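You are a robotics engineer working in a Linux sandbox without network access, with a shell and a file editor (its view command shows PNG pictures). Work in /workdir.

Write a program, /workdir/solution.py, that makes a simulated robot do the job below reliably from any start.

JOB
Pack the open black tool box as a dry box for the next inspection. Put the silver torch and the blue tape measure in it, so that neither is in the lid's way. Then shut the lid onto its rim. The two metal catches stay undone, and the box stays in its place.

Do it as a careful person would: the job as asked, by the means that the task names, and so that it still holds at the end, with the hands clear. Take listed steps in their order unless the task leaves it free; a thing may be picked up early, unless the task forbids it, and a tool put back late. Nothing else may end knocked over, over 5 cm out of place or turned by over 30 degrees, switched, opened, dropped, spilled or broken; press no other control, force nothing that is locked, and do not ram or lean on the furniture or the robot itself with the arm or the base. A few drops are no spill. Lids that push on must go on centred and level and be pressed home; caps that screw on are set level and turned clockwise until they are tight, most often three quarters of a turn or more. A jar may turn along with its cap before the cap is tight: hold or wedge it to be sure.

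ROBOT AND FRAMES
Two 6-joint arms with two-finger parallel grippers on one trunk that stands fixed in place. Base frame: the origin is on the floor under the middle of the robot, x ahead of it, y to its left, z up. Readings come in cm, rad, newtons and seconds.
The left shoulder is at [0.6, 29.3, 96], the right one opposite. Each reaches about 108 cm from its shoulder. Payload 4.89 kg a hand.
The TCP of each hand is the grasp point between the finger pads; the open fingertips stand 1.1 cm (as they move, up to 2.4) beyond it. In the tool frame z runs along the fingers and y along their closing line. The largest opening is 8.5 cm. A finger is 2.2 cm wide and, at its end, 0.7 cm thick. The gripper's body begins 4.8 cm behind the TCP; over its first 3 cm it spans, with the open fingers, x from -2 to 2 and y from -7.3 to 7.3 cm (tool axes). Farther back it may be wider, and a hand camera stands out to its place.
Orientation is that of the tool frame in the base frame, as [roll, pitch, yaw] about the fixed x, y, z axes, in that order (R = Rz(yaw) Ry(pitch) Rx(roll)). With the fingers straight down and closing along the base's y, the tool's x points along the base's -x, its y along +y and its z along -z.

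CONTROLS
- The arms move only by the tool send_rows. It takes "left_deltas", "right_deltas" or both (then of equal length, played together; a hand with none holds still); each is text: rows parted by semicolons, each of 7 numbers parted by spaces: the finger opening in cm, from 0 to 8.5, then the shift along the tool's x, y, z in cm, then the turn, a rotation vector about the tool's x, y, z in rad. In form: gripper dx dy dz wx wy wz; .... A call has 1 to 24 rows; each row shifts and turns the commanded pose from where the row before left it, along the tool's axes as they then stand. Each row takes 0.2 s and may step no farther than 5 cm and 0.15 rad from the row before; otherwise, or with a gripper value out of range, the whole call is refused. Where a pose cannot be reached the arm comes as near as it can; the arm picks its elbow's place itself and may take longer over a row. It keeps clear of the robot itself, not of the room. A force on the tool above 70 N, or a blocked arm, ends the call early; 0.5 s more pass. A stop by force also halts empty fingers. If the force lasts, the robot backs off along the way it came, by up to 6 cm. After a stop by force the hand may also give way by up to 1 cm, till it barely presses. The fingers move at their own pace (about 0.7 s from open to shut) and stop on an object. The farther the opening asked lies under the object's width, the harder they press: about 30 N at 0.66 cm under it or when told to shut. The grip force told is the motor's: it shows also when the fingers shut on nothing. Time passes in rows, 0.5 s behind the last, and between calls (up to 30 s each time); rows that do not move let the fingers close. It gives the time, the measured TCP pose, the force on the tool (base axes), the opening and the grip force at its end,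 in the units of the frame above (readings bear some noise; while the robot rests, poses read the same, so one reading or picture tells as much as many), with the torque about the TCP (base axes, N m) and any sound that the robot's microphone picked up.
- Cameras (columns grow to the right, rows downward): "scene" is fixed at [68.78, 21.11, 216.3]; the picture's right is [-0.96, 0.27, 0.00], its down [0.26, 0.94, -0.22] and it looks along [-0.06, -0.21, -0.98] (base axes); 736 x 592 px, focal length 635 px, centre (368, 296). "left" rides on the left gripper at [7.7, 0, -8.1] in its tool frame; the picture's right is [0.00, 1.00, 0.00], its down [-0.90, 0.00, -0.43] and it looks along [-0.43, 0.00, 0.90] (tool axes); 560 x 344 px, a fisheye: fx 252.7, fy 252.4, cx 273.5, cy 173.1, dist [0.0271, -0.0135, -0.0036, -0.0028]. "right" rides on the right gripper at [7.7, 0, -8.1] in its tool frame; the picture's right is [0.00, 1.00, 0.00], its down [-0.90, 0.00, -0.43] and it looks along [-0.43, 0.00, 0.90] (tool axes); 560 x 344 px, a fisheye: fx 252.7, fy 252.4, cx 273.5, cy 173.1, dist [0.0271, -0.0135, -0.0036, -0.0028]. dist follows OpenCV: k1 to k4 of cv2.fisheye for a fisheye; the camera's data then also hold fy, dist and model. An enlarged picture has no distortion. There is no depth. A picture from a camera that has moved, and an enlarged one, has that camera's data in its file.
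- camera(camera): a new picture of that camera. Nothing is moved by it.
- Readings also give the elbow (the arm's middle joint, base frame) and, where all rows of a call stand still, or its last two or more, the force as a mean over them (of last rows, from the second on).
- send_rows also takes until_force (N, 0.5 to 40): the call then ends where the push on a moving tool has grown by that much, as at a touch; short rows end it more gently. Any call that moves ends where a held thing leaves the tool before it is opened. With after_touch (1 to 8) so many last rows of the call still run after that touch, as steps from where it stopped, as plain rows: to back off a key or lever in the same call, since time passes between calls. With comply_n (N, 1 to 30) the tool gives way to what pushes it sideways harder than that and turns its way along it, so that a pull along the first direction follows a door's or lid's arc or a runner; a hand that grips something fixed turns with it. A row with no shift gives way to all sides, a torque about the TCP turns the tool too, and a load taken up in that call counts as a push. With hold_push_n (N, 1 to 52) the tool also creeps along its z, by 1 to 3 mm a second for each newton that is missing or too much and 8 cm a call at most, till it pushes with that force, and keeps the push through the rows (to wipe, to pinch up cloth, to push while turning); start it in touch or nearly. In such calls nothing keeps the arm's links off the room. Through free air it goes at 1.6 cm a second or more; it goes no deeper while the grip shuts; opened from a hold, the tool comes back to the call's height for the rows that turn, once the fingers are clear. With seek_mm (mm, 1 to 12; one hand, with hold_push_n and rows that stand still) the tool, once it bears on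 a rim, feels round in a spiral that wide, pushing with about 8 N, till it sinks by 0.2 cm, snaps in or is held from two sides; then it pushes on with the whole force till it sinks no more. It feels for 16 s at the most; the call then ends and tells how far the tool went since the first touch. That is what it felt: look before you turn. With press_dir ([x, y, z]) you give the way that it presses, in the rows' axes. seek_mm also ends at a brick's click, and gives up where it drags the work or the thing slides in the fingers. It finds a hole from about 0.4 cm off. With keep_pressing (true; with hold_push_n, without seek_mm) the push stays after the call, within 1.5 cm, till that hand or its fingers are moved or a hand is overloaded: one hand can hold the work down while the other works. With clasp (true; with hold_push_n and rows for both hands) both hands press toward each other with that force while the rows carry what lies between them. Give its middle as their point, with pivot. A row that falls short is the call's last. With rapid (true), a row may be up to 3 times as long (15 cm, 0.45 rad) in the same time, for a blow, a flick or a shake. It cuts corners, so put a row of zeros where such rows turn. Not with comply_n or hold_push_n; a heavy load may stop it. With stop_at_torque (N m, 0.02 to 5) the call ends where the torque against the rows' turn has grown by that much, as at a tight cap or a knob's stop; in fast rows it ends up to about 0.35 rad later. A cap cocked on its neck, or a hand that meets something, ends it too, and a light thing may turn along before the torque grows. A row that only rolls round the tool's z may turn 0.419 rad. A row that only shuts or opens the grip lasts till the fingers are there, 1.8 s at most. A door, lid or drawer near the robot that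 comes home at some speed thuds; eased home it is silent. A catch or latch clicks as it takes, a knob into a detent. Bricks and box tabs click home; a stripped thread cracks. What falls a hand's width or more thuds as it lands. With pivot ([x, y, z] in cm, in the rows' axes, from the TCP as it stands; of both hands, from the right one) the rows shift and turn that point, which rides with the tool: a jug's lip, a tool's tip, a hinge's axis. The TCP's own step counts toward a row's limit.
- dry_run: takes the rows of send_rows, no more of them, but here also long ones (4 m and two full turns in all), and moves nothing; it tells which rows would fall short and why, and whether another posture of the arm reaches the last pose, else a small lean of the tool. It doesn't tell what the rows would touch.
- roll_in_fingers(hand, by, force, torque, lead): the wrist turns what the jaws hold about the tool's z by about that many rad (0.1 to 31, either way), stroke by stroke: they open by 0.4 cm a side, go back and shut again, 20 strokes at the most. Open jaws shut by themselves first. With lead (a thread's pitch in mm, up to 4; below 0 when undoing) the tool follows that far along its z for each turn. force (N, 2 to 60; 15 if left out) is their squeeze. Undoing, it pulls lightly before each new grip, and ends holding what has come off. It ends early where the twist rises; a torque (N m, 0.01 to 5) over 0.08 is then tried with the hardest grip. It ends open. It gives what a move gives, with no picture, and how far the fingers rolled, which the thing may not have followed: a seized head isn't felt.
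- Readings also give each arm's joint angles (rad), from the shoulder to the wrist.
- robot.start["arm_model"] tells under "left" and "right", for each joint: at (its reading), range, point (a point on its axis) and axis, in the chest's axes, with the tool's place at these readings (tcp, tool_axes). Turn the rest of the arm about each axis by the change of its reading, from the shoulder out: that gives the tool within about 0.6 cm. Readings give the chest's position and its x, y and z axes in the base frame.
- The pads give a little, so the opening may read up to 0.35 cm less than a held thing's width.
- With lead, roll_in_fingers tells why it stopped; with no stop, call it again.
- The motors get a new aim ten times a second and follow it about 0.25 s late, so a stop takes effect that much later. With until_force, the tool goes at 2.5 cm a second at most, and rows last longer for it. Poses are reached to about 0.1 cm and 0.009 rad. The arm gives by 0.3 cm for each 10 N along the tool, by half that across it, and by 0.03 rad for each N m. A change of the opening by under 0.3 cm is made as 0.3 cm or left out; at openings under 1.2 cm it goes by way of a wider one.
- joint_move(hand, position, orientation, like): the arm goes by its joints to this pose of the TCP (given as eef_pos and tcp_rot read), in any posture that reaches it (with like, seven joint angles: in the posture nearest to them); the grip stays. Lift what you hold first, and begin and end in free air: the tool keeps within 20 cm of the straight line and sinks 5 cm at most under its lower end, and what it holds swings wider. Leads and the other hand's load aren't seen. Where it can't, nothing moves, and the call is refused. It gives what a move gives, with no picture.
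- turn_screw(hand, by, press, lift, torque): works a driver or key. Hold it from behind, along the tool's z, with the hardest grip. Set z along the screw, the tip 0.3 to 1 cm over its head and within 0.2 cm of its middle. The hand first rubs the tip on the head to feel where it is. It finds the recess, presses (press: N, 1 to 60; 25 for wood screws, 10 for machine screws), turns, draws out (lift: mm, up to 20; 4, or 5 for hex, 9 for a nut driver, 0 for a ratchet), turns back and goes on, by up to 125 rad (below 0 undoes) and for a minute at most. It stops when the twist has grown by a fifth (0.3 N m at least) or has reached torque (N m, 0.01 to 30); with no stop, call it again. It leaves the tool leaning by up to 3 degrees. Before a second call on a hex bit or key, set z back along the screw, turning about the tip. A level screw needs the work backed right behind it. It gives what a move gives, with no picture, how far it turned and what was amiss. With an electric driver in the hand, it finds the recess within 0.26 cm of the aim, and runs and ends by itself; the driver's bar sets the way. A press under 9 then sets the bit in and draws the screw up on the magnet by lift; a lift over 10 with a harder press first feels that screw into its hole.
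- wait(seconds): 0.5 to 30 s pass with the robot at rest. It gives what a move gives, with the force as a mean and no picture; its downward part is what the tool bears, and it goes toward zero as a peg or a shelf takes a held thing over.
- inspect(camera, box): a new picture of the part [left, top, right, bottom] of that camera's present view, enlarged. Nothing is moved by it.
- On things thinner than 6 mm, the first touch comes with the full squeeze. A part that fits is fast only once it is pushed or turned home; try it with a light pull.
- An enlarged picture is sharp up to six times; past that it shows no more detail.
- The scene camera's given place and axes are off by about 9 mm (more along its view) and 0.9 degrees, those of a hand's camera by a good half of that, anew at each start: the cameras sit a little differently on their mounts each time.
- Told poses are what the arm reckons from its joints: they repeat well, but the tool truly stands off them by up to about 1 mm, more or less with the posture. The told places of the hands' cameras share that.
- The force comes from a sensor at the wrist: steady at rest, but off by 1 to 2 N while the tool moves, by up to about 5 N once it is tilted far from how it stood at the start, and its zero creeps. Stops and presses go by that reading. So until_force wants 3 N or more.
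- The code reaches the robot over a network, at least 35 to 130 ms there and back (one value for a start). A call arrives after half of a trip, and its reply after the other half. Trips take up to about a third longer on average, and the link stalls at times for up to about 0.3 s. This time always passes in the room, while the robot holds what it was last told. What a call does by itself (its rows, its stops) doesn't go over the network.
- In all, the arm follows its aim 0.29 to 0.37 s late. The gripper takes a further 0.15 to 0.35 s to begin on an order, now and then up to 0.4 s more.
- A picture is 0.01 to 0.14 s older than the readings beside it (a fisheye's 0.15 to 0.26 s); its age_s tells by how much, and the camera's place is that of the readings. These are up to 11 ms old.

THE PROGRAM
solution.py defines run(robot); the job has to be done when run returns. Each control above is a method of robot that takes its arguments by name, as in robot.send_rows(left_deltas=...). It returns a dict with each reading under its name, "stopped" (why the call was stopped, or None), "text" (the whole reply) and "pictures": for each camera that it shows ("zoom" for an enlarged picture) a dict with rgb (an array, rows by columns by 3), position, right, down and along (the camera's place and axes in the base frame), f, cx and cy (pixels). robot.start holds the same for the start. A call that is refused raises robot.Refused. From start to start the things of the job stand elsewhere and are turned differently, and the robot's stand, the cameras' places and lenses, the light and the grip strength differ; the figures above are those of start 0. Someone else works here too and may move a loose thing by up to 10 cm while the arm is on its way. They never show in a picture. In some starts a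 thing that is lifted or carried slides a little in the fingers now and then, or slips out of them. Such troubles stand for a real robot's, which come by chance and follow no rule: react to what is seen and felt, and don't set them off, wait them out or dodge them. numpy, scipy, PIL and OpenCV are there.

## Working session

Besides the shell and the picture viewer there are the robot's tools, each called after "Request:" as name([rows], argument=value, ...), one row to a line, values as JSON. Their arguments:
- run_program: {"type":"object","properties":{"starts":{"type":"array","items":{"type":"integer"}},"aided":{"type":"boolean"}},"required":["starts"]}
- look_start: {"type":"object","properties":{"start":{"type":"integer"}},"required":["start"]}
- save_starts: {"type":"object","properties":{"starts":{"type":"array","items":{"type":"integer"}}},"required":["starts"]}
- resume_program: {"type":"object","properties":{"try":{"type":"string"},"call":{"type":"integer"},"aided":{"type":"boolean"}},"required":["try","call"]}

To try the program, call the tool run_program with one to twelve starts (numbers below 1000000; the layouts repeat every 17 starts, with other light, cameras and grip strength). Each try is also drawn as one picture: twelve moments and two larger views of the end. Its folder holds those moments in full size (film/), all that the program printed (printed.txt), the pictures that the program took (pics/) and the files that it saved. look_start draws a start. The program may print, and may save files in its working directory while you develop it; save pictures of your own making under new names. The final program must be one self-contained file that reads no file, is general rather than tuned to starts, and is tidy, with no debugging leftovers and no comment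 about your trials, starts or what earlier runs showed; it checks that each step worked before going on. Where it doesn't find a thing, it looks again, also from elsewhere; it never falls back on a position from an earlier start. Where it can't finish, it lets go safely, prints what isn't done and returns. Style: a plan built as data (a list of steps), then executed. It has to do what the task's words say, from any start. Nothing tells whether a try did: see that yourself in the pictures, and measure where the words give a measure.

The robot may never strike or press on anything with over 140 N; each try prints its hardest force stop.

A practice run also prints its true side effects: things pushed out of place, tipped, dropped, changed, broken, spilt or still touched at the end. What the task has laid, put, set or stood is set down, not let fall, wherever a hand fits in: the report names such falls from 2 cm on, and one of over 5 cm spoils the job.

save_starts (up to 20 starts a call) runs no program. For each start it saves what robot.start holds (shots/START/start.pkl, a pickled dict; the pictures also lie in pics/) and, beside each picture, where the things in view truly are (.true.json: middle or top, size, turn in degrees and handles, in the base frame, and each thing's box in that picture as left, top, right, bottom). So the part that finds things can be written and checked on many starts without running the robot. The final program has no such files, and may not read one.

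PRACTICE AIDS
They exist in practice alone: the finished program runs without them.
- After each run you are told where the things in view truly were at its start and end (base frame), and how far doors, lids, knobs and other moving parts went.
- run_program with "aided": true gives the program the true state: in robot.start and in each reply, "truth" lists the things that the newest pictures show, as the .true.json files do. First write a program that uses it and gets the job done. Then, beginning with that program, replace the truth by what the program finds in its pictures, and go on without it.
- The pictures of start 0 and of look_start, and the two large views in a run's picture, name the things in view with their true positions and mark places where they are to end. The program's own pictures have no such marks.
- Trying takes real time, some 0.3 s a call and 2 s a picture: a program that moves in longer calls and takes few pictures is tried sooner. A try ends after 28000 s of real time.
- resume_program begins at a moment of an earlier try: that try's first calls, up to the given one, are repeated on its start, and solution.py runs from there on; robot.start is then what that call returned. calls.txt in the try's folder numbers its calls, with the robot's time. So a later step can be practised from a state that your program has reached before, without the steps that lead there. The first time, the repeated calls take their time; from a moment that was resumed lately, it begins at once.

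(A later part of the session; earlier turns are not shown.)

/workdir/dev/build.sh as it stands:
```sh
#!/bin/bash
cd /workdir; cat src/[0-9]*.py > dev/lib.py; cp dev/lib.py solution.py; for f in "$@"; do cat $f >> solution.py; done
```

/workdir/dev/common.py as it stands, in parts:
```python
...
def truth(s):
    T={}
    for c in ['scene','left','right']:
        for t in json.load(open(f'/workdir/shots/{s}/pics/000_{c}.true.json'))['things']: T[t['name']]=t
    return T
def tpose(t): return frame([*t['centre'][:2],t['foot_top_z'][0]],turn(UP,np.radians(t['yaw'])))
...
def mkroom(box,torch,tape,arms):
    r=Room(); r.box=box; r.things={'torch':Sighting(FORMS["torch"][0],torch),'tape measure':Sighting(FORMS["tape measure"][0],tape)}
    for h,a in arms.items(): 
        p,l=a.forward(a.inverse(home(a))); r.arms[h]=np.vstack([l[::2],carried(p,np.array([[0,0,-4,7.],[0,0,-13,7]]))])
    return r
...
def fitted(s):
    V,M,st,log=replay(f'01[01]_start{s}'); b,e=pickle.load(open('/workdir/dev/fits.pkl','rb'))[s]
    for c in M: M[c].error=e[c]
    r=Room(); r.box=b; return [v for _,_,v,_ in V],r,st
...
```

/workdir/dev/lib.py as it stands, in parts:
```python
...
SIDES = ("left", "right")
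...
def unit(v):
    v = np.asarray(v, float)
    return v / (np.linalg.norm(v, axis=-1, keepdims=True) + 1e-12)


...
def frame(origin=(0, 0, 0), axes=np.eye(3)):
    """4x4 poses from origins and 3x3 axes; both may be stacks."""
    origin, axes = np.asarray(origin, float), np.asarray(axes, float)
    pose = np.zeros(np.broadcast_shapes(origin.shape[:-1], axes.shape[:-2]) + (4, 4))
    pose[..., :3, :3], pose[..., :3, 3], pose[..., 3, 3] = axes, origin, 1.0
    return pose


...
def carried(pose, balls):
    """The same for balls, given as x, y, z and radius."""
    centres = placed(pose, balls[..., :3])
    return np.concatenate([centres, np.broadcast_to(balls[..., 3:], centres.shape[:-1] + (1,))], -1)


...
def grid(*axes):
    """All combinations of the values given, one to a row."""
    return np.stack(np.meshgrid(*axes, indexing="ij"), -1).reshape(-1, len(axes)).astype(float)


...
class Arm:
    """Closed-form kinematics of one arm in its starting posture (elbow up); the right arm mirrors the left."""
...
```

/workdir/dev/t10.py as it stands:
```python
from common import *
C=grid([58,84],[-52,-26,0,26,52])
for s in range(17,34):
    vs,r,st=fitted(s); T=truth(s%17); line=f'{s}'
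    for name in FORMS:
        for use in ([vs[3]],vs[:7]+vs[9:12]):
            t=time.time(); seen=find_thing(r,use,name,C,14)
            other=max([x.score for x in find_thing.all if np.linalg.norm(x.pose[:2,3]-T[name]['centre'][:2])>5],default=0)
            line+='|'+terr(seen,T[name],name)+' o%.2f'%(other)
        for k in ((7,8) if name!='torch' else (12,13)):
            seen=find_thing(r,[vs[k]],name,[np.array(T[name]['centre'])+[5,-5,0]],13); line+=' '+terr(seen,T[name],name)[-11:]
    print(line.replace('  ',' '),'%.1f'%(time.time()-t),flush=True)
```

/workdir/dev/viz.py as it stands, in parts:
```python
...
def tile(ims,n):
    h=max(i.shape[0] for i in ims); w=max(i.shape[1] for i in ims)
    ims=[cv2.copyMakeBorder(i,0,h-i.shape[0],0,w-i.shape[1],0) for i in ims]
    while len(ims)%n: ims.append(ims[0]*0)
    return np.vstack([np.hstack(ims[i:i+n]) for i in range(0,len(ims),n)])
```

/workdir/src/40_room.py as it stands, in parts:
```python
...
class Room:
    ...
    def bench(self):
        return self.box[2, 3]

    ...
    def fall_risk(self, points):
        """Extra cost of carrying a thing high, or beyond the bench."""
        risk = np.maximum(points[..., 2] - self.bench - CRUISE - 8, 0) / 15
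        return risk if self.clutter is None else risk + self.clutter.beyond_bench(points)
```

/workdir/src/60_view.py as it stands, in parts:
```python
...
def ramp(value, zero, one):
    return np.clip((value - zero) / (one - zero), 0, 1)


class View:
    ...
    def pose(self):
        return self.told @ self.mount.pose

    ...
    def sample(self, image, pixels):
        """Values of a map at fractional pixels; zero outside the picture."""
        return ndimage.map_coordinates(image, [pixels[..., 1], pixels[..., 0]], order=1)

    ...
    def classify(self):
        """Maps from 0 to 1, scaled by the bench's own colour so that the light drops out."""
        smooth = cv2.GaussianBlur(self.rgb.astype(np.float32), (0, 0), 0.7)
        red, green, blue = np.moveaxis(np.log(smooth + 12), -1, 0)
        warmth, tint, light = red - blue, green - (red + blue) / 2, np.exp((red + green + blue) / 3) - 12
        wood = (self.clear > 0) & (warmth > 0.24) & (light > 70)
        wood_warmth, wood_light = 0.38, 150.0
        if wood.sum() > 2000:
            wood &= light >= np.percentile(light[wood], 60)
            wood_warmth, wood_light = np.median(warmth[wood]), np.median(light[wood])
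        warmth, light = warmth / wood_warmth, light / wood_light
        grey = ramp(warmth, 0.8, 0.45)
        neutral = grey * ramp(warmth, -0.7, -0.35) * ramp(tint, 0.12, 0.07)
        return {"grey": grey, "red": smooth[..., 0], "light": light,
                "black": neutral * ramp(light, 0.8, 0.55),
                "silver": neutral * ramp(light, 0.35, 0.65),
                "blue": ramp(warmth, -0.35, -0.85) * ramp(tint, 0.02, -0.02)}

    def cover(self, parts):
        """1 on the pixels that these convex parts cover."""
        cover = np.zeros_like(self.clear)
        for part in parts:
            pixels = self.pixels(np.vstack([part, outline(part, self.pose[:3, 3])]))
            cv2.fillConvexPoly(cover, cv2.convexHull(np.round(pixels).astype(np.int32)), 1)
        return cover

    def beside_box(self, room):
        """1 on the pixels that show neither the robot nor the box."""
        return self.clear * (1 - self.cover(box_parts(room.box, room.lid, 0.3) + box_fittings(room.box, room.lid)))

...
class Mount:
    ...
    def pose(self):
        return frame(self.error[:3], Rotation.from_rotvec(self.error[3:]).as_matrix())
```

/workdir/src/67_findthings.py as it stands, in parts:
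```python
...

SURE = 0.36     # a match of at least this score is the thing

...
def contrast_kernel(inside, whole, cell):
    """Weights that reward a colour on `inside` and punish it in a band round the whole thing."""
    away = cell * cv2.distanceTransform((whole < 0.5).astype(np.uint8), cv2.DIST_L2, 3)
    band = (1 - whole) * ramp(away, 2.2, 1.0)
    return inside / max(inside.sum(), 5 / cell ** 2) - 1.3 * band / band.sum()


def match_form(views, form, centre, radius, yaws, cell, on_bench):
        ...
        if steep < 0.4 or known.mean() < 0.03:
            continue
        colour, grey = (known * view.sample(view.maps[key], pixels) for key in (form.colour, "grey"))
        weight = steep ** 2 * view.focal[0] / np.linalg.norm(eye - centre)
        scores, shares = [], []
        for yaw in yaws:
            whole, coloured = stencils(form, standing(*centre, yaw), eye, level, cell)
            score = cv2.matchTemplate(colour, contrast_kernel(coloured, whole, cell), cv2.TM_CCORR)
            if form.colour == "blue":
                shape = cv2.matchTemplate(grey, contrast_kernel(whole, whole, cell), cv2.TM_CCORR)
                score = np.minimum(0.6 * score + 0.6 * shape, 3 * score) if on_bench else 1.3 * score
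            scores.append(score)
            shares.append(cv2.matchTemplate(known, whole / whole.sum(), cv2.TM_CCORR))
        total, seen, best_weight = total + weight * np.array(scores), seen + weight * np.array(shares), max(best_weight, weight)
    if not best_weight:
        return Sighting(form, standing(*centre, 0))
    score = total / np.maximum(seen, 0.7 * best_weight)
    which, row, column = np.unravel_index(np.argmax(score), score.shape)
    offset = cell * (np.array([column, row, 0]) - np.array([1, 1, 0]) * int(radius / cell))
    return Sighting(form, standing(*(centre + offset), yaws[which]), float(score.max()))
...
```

View /workdir/view/a.png

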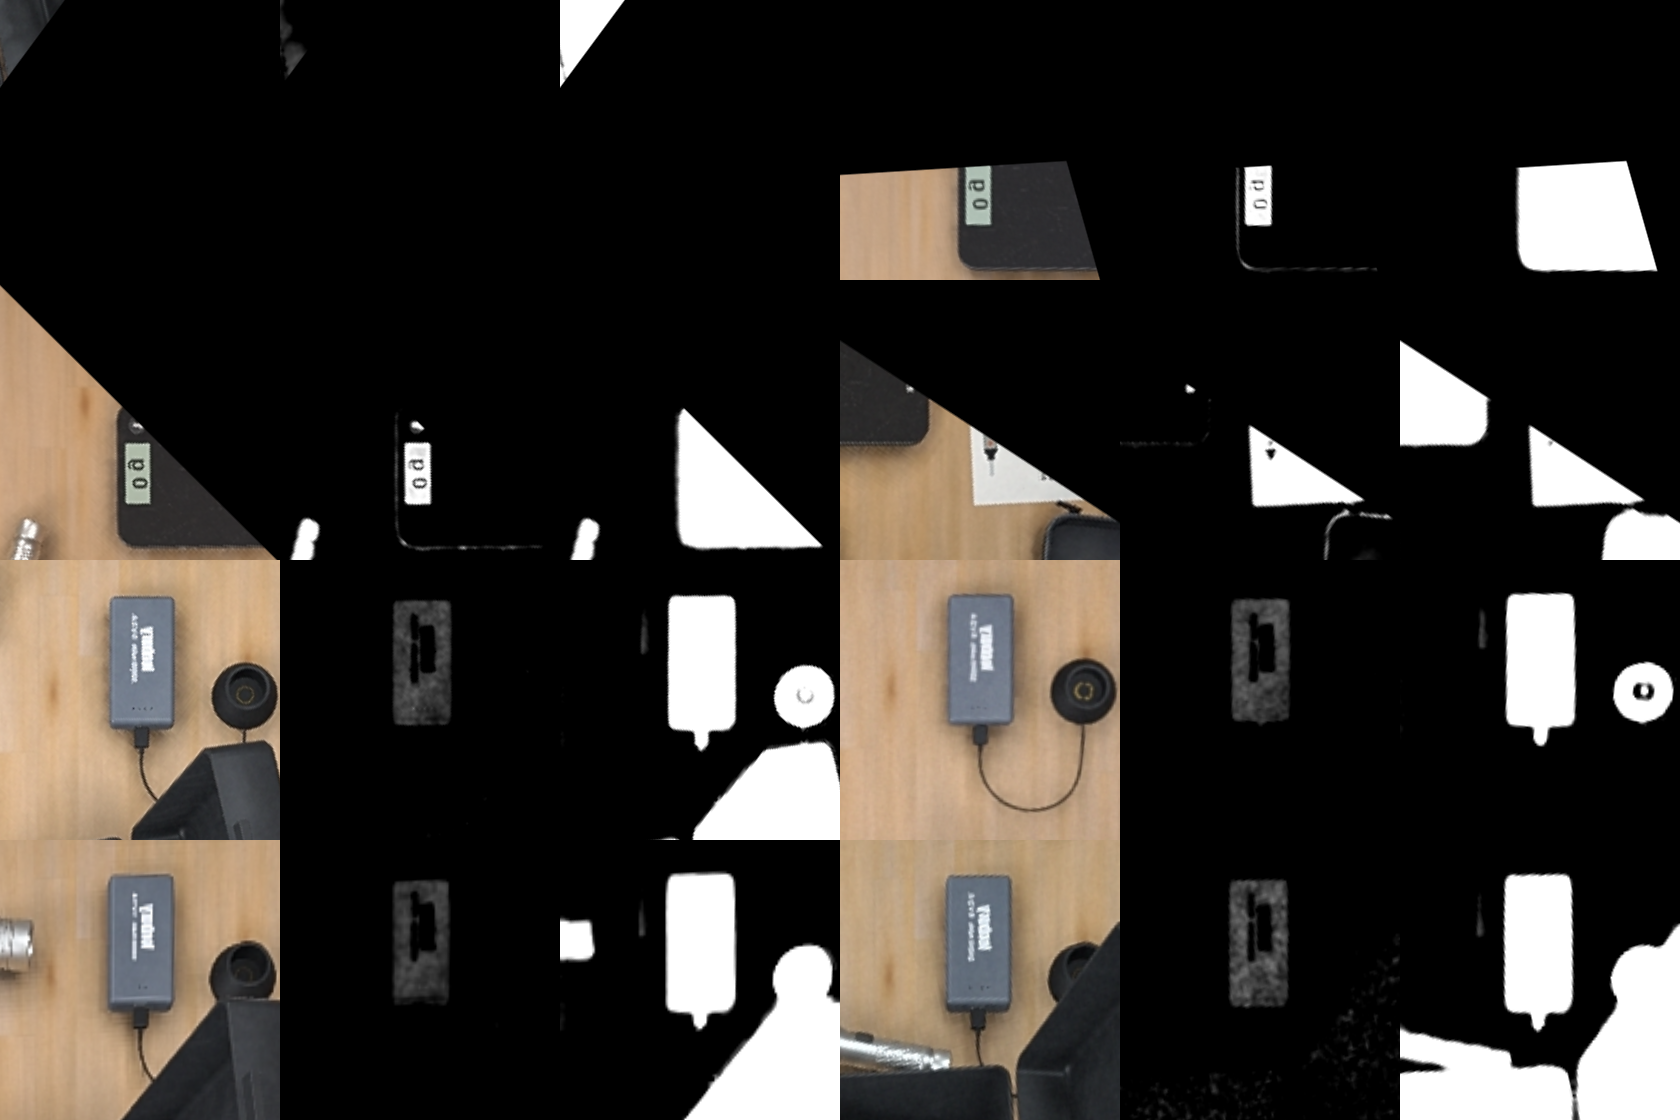

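```bash
cd /workdir; python - <<'EOF'
p='/workdir/src/67_findthings.py'; s=open(p).read()
s=s.replace("""            if form.colour == "blue":
                shape = cv2.matchTemplate(grey, contrast_kernel(whole, whole, cell), cv2.TM_CCORR)
                score = np.minimum(0.6 * score + 0.6 * shape, 3 * score) if on_bench else 1.3 * score
""","""            if on_bench:
                shape = cv2.matchTemplate(grey, contrast_kernel(whole, whole, cell), cv2.TM_CCORR)
                score = np.minimum(form.colour_gain * score + shape, 6 * score) / 2
            else:
                score *= form.colour_gain
""")
s=s.replace("form.colour_gain",'COLOUR_GAIN[form.colour]').replace("SURE = 0.36 ",'COLOUR_GAIN = {"silver": 1.0, "blue": 1.6}\nSURE = 0.45 ')
open(p,'w').write(s)
p='/workdir/src/60_view.py'; s=open(p).read()
s=s.replace("ramp(warmth, -0.35, -0.85)","ramp(warmth, -0.55, -1.0)")
open(p,'w').write(s)
EOF
dev/build.sh; cd dev; python t10.py
```

```text
17|0 [ -0.2  0.1  1] 0.84 o0.00|0 [ -0.2  0.1  1] 0.77 o0.00   1] 0.84   1] 0.85|0 [ 0.1  0.0  -5] 0.62 o0.00|0 [ 0.1  0.0  -3] 0.66 o0.00   1] 0.64  -1] 0.70 6.7
18|0 [ -0.4 -0.2  1] 0.82 o0.52|0 [ -0.4 -0.2  1] 0.77 o0.33   1] 0.86   1] 0.85|0 [ 0.1  0.1  -1] 0.74 o0.00|0 [ 0.0  0.0  2] 0.62 o0.00   1] 0.63  -1] 0.68 5.4
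19|0 [ 0.4  0.5  1] 0.83 o0.50|0 [ 0.4  0.3  1] 0.79 o0.43   1] 0.80   1] 0.85|0 [ -0.1  0.2  2] 0.64 o0.00|0 [ -0.1  0.4  -8] 0.39 o0.26  -0] 0.64  -0] 0.67 6.1
20|0 [ 0.0  0.1  -0] 0.85 o0.49|0 [ 0.0  0.1  -0] 0.81 o0.48  -0] 0.78  -0] 0.83|0 [ 0.1 -0.2  6] 0.57 o0.00|0 [ -0.0 -0.1  4] 0.69 o0.00   1] 0.71  -2] 0.79 7.3
21|0 [ 0.0  0.2  -1] 0.80 o0.57|0 [ -0.1  0.2  1] 0.79 o0.43   1] 0.84   1] 0.83|0 [ 0.0  0.1  -4] 0.55 o0.00|0 [ 0.0 -0.1  -2] 0.63 o0.00   3] 0.74  -0] 0.73 7.3
22|0 [ 0.1  0.0  -0] 0.85 o0.35|0 [ 0.1  0.0  -0] 0.84 o0.33  -0] 0.87  -0] 0.87|0 [ -0.2  0.2  -0] 0.64 o0.00|0 [ -0.2  0.2  5] 0.66 o0.00  -2] 0.71  -1] 0.71 6.1
23|0 [ -0.1  0.1  2] 0.78 o0.75|0 [ -0.1  0.1  2] 0.74 o0.28   2] 0.80  -0] 0.84|0 [ 1.0 -0.3 -27] 0.43 o0.00|0 [ 0.3  0.1  -1] 0.42 o-0.00  -1] 0.62  -0] 0.73 6.9
24|0 [ -0.1  0.1  -0] 0.81 o0.36|0 [ -0.2  0.1  -0] 0.77 o0.34  -0] 0.83  -0] 0.80|0 [ 0.2  0.5  -6] 0.68 o0.00|0 [ 0.2  0.5  -0] 0.68 o0.00  -0] 0.70  -2] 0.66 7.5
25|0 [ 0.0 -0.2  -0] 0.87 o0.38|0 [ 0.0 -0.2  -0] 0.82 o0.46  -0] 0.89  -0] 0.90|0 [ -0.2  0.1  2] 0.62 o0.00|0 [ -0.2 -0.1  -0] 0.61 o0.15   2] 0.62  -5] 0.50 7.5
26|0 [ -0.0  0.2  -0] 0.74 o0.38|0 [ -0.0  0.2  -0] 0.76 o0.41  -0] 0.75  -19] 0.00|0 [ -0.1 -0.0  -7] 0.81 o0.00|0 [ -0.2  0.0  -3] 0.73 o0.00  -1] 0.71  -0] 0.72 7.6
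27|0 [ -0.3  0.2  -0] 0.77 o0.37|0 [ -0.3  0.3  -0] 0.74 o0.37  -0] 0.81  -0] 0.85|0 [ 0.0  0.1  1] 0.52 o0.00|0 [ -0.0  0.0  4] 0.54 o0.00  -0] 0.69  -2] 0.60 7.0
28|0 [ 0.1  0.3  1] 0.79 o0.42|0 [ 0.1  0.1  -1] 0.80 o0.51   1] 0.84   1] 0.85|0 [ 0.1 -0.2  -3] 0.57 o0.00|0 [ 0.1 -0.2  -2] 0.69 o0.18  -0] 0.75   2] 0.76 7.0
29|0 [ 0.4 -0.1  1] 0.86 o0.48|0 [ 0.2  0.0  1] 0.80 o0.25   1] 0.89   1] 0.85|0 [ 0.1  0.3  3] 0.68 o0.00|0 [ 0.2  0.1  3] 0.57 o0.00  -2] 0.62  -2] 0.65 7.0
30|0 [ -0.3 -0.2  1] 0.86 o0.43|0 [ -0.1 -0.1  1] 0.82 o0.28   1] 0.87  -0] 0.88|0 [ -0.0 -0.2  -1] 0.68 o0.00|0 [ -0.1 -0.2  -1] 0.72 o0.00  -1] 0.66  -0] 0.71 6.7
31|0 [ 0.2  0.0  -0] 0.86 o0.35|0 [ 0.2 -0.1  -0] 0.82 o0.31  -0] 0.86  -0] 0.84|0 [ 0.1 -0.2  -5] 0.66 o0.00|0 [ -0.1 -0.1  -3] 0.64 o0.00  -1] 0.69  -3] 0.67 6.3
32|0 [ -0.0 -0.2  -0] 0.88 o0.83|0 [ -0.2 -0.4  -0] 0.82 o0.33  -0] 0.81  -0] 0.85|0 [ -0.2 -0.0  -1] 0.70 o0.00|0 [ -0.2 -0.0  1] 0.64 o0.00  -1] 0.73   2] 0.86 6.6
33|0 [ 0.0  0.3  -0] 0.81 o0.35|0 [ 0.0  0.2  -0] 0.79 o0.34  -0] 0.84  -0] 0.84|0 [ -0.3  1.1 -104] 0.36 o0.00|0 [ -0.1  0.2  1] 0.59 o0.00  -0] 0.66   2] 0.66 5.4
```

```bash
cd /workdir; cat > src/68_clutter.py <<'EOF'
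class Clutter:
    """The bench's near edge, and the space over the bench that no view could see past."""

    CELL = 1.5

    def __init__(self, room, views):
        self.corner = np.array([36, -84, room.bench + 1.2])
        self.points = self.corner + self.CELL * np.moveaxis(np.indices((52, 113, 9)), 0, -1)
        self.passed, self.blocked = np.zeros((2,) + self.points.shape[:-1])
        self.edge = self.near_edge(room, views)
        self.add(room, views)

    @staticmethod
    def near_edge(room, views):
        """The line x = a + b y across which the dull floor gives way to the bright bench."""
        lines, y = grid(np.arange(36, 70, 0.5), np.linspace(-0.2, 0.2, 21)), np.arange(-60, 61, 3.0)
        step = np.zeros(len(lines))
        for view in views:
            usable = view.beside_box(room)
            near, far = (view.pixels(np.dstack(np.broadcast_arrays(lines[:, :1] + lines[:, 1:] * y + x, y, room.bench)))
                         for x in (-1, 1))
            rise = view.sample(view.maps["wood"], far) - view.sample(view.maps["wood"], near)
            step += (rise * view.sample(usable, near) * view.sample(usable, far)).sum(1)
        return lines[np.argmax(step)]

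    def inland(self, points):
        """How far points lie beyond the bench's near edge."""
        return points[..., 0] - self.edge[0] - self.edge[1] * points[..., 1]

    def add(self, room, views):
        things = [carried(frame(), seen.balls()) for seen in room.things.values()]
        things = [np.vstack([balls[:, :3] + corner * (balls[:, 3:] + 0.6) for corner in np.vstack([np.eye(3), -np.eye(3)]) * 1.3])
                  for balls in things]
        for view in views:
            pixels = view.pixels(self.points)
            known = view.sample(view.beside_box(room) * (1 - view.cover(things)), pixels)
            bare = view.sample(cv2.erode(view.maps["wood"], np.ones((3, 3))), pixels)
            self.passed += known * bare
            self.blocked += known * (1 - view.sample(view.maps["wood"], pixels)) * (unit(view.pose[:3, 3] - self.points)[..., 2] > 0.6)
        filled = (self.passed < 0.6) & (self.blocked > 1.3) & (self.inland(self.points) > 2)
        self.filled = filled
        self.distances = self.CELL * (ndimage.distance_transform_edt(~filled) - 0.5) if filled.any() else np.full(filled.shape, 99.0)

    def distance(self, points):
        cells = (points - self.corner) / self.CELL
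        nearest = np.clip(cells, 0, np.subtract(self.distances.shape, 1))
        within = ndimage.map_coordinates(self.distances, np.moveaxis(nearest, -1, 0), order=1)
        return np.hypot(np.maximum(within, 0), self.CELL * np.linalg.norm(cells - nearest, axis=-1))


EOF
python - <<'EOF'
p='/workdir/src/60_view.py'; s=open(p).read()
s=s.replace('''        return {"grey": grey, "red": smooth[..., 0], "light": light,''','''        return {"grey": grey, "red": smooth[..., 0], "light": light,
                "wood": (1 - grey) * ramp(light, 0.5, 0.75),''')
open(p,'w').write(s)
p='/workdir/src/40_room.py'; s=open(p).read()
s=s.replace("risk + self.clutter.beyond_bench(points)","risk + np.clip(1 - self.clutter.inland(points) / 6, 0, 2)")
open(p,'w').write(s)
EOF
dev/build.sh; cd dev; cat >> common.py <<'EOF'
def full_room(s):
    vs,r,st=fitted(s); T=truth(s%17); arms={h:Arm(h,st) for h in SIDES}
    r2=mkroom(r.box,tpose(T['torch']),tpose(T['tape measure']),arms); r2.clutter=Clutter(r2,vs); return r2,arms,vs
EOF
cat > t12.py <<'EOF'
from common import *
from viz import tile
ims=[]
for s in (17,18,20,21,22,24,26,27):
    t=time.time(); r,arms,vs=full_room(s); c=r.clutter; print(s,c.edge,time.time()-t)
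    h=(c.filled*np.arange(1,10)).max(-1); im=cv2.applyColorMap((h*28).astype(np.uint8),cv2.COLORMAP_TURBO); im[h==0]=0
    im=cv2.resize(im,None,fx=7,fy=7,interpolation=cv2.INTER_NEAREST)
    X,Y=np.meshgrid(36+1.5*((np.arange(52*7)+.5)/7-.5),-84+1.5*((np.arange(113*7)+.5)/7-.5),indexing='ij'); P=np.dstack([X,Y,0*X+93]); v=vs[3]; px=v.pixels(P).astype(np.float32)
    bg=cv2.remap(v.rgb[...,::-1].copy(),px[...,0],px[...,1],1); out=np.where(im.any(-1,keepdims=True),(0.4*bg+0.6*im).astype(np.uint8),bg); out[np.abs(c.inland(P))<0.2]=(0,255,0)
    ims.append(out[::-1,::-1])
cv2.imwrite('../view/a.png',tile(ims,2))
EOF
python t12.py
```

```text
17 [57.  0.] 0.5157744884490967
18 [50.5  -0.02] 0.5369875431060791
20 [51.  0.] 0.48031163215637207
21 [57.  0.] 0.4647555351257324
22 [51.  0.] 0.46477222442626953
24 [51.  0.] 0.470257043838501
26 [51.  0.] 0.4526360034942627
27 [52.  0.] 0.43882083892822266
```

View /workdir/view/a.png

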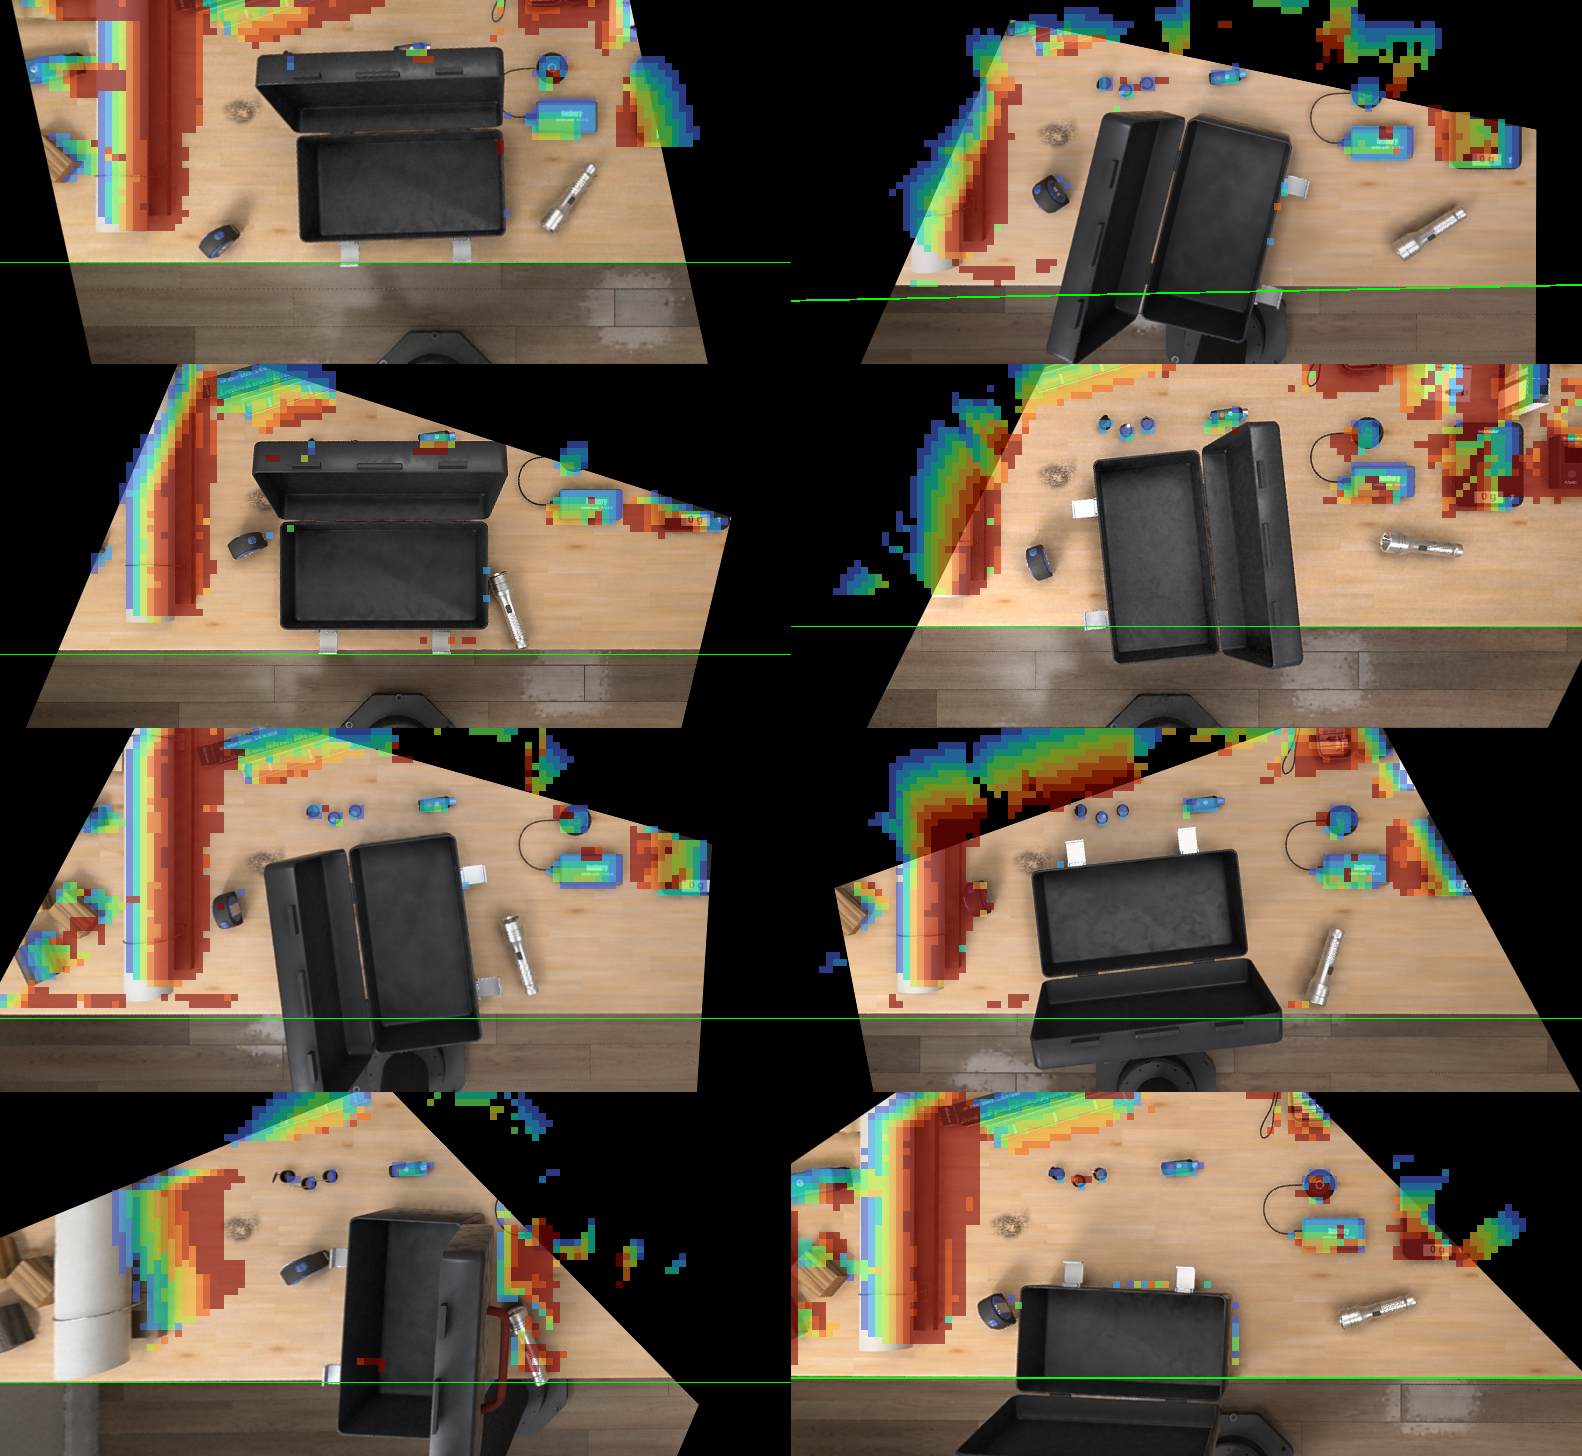

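```bash
cd /workdir; python - <<'EOF'
p='/workdir/src/68_clutter.py'; s=open(p).read()
s=s.replace("""            bare = view.sample(cv2.erode(view.maps["wood"], np.ones((3, 3))), pixels)
            self.passed += known * bare
            self.blocked += known * (1 - view.sample(view.maps["wood"], pixels)) * (unit(view.pose[:3, 3] - self.points)[..., 2] > 0.6)
        filled = (self.passed < 0.6) & (self.blocked > 1.3) & (self.inland(self.points) > 2)""","""            grey = view.sample(view.maps["grey"], pixels)
            self.passed += known * (grey < 0.2)
            self.blocked += known * grey * (unit(view.pose[:3, 3] - self.points)[..., 2] > 0.45)
        filled = (self.passed < 0.2 * self.blocked) & (self.blocked > 2.3) & (self.inland(self.points) > 2)""")
open(p,'w').write(s)
EOF
dev/build.sh; cd dev; python t12.py
```

```text
17 [57.  0.] 0.4828016757965088
18 [50.5  -0.02] 0.5327472686767578
20 [51.  0.] 0.4607222080230713
21 [57.  0.] 0.4605221748352051
22 [51.  0.] 0.46465110778808594
24 [51.  0.] 0.4431724548339844
26 [51.  0.] 0.4394526481628418
27 [52.  0.] 0.4582204818725586
```

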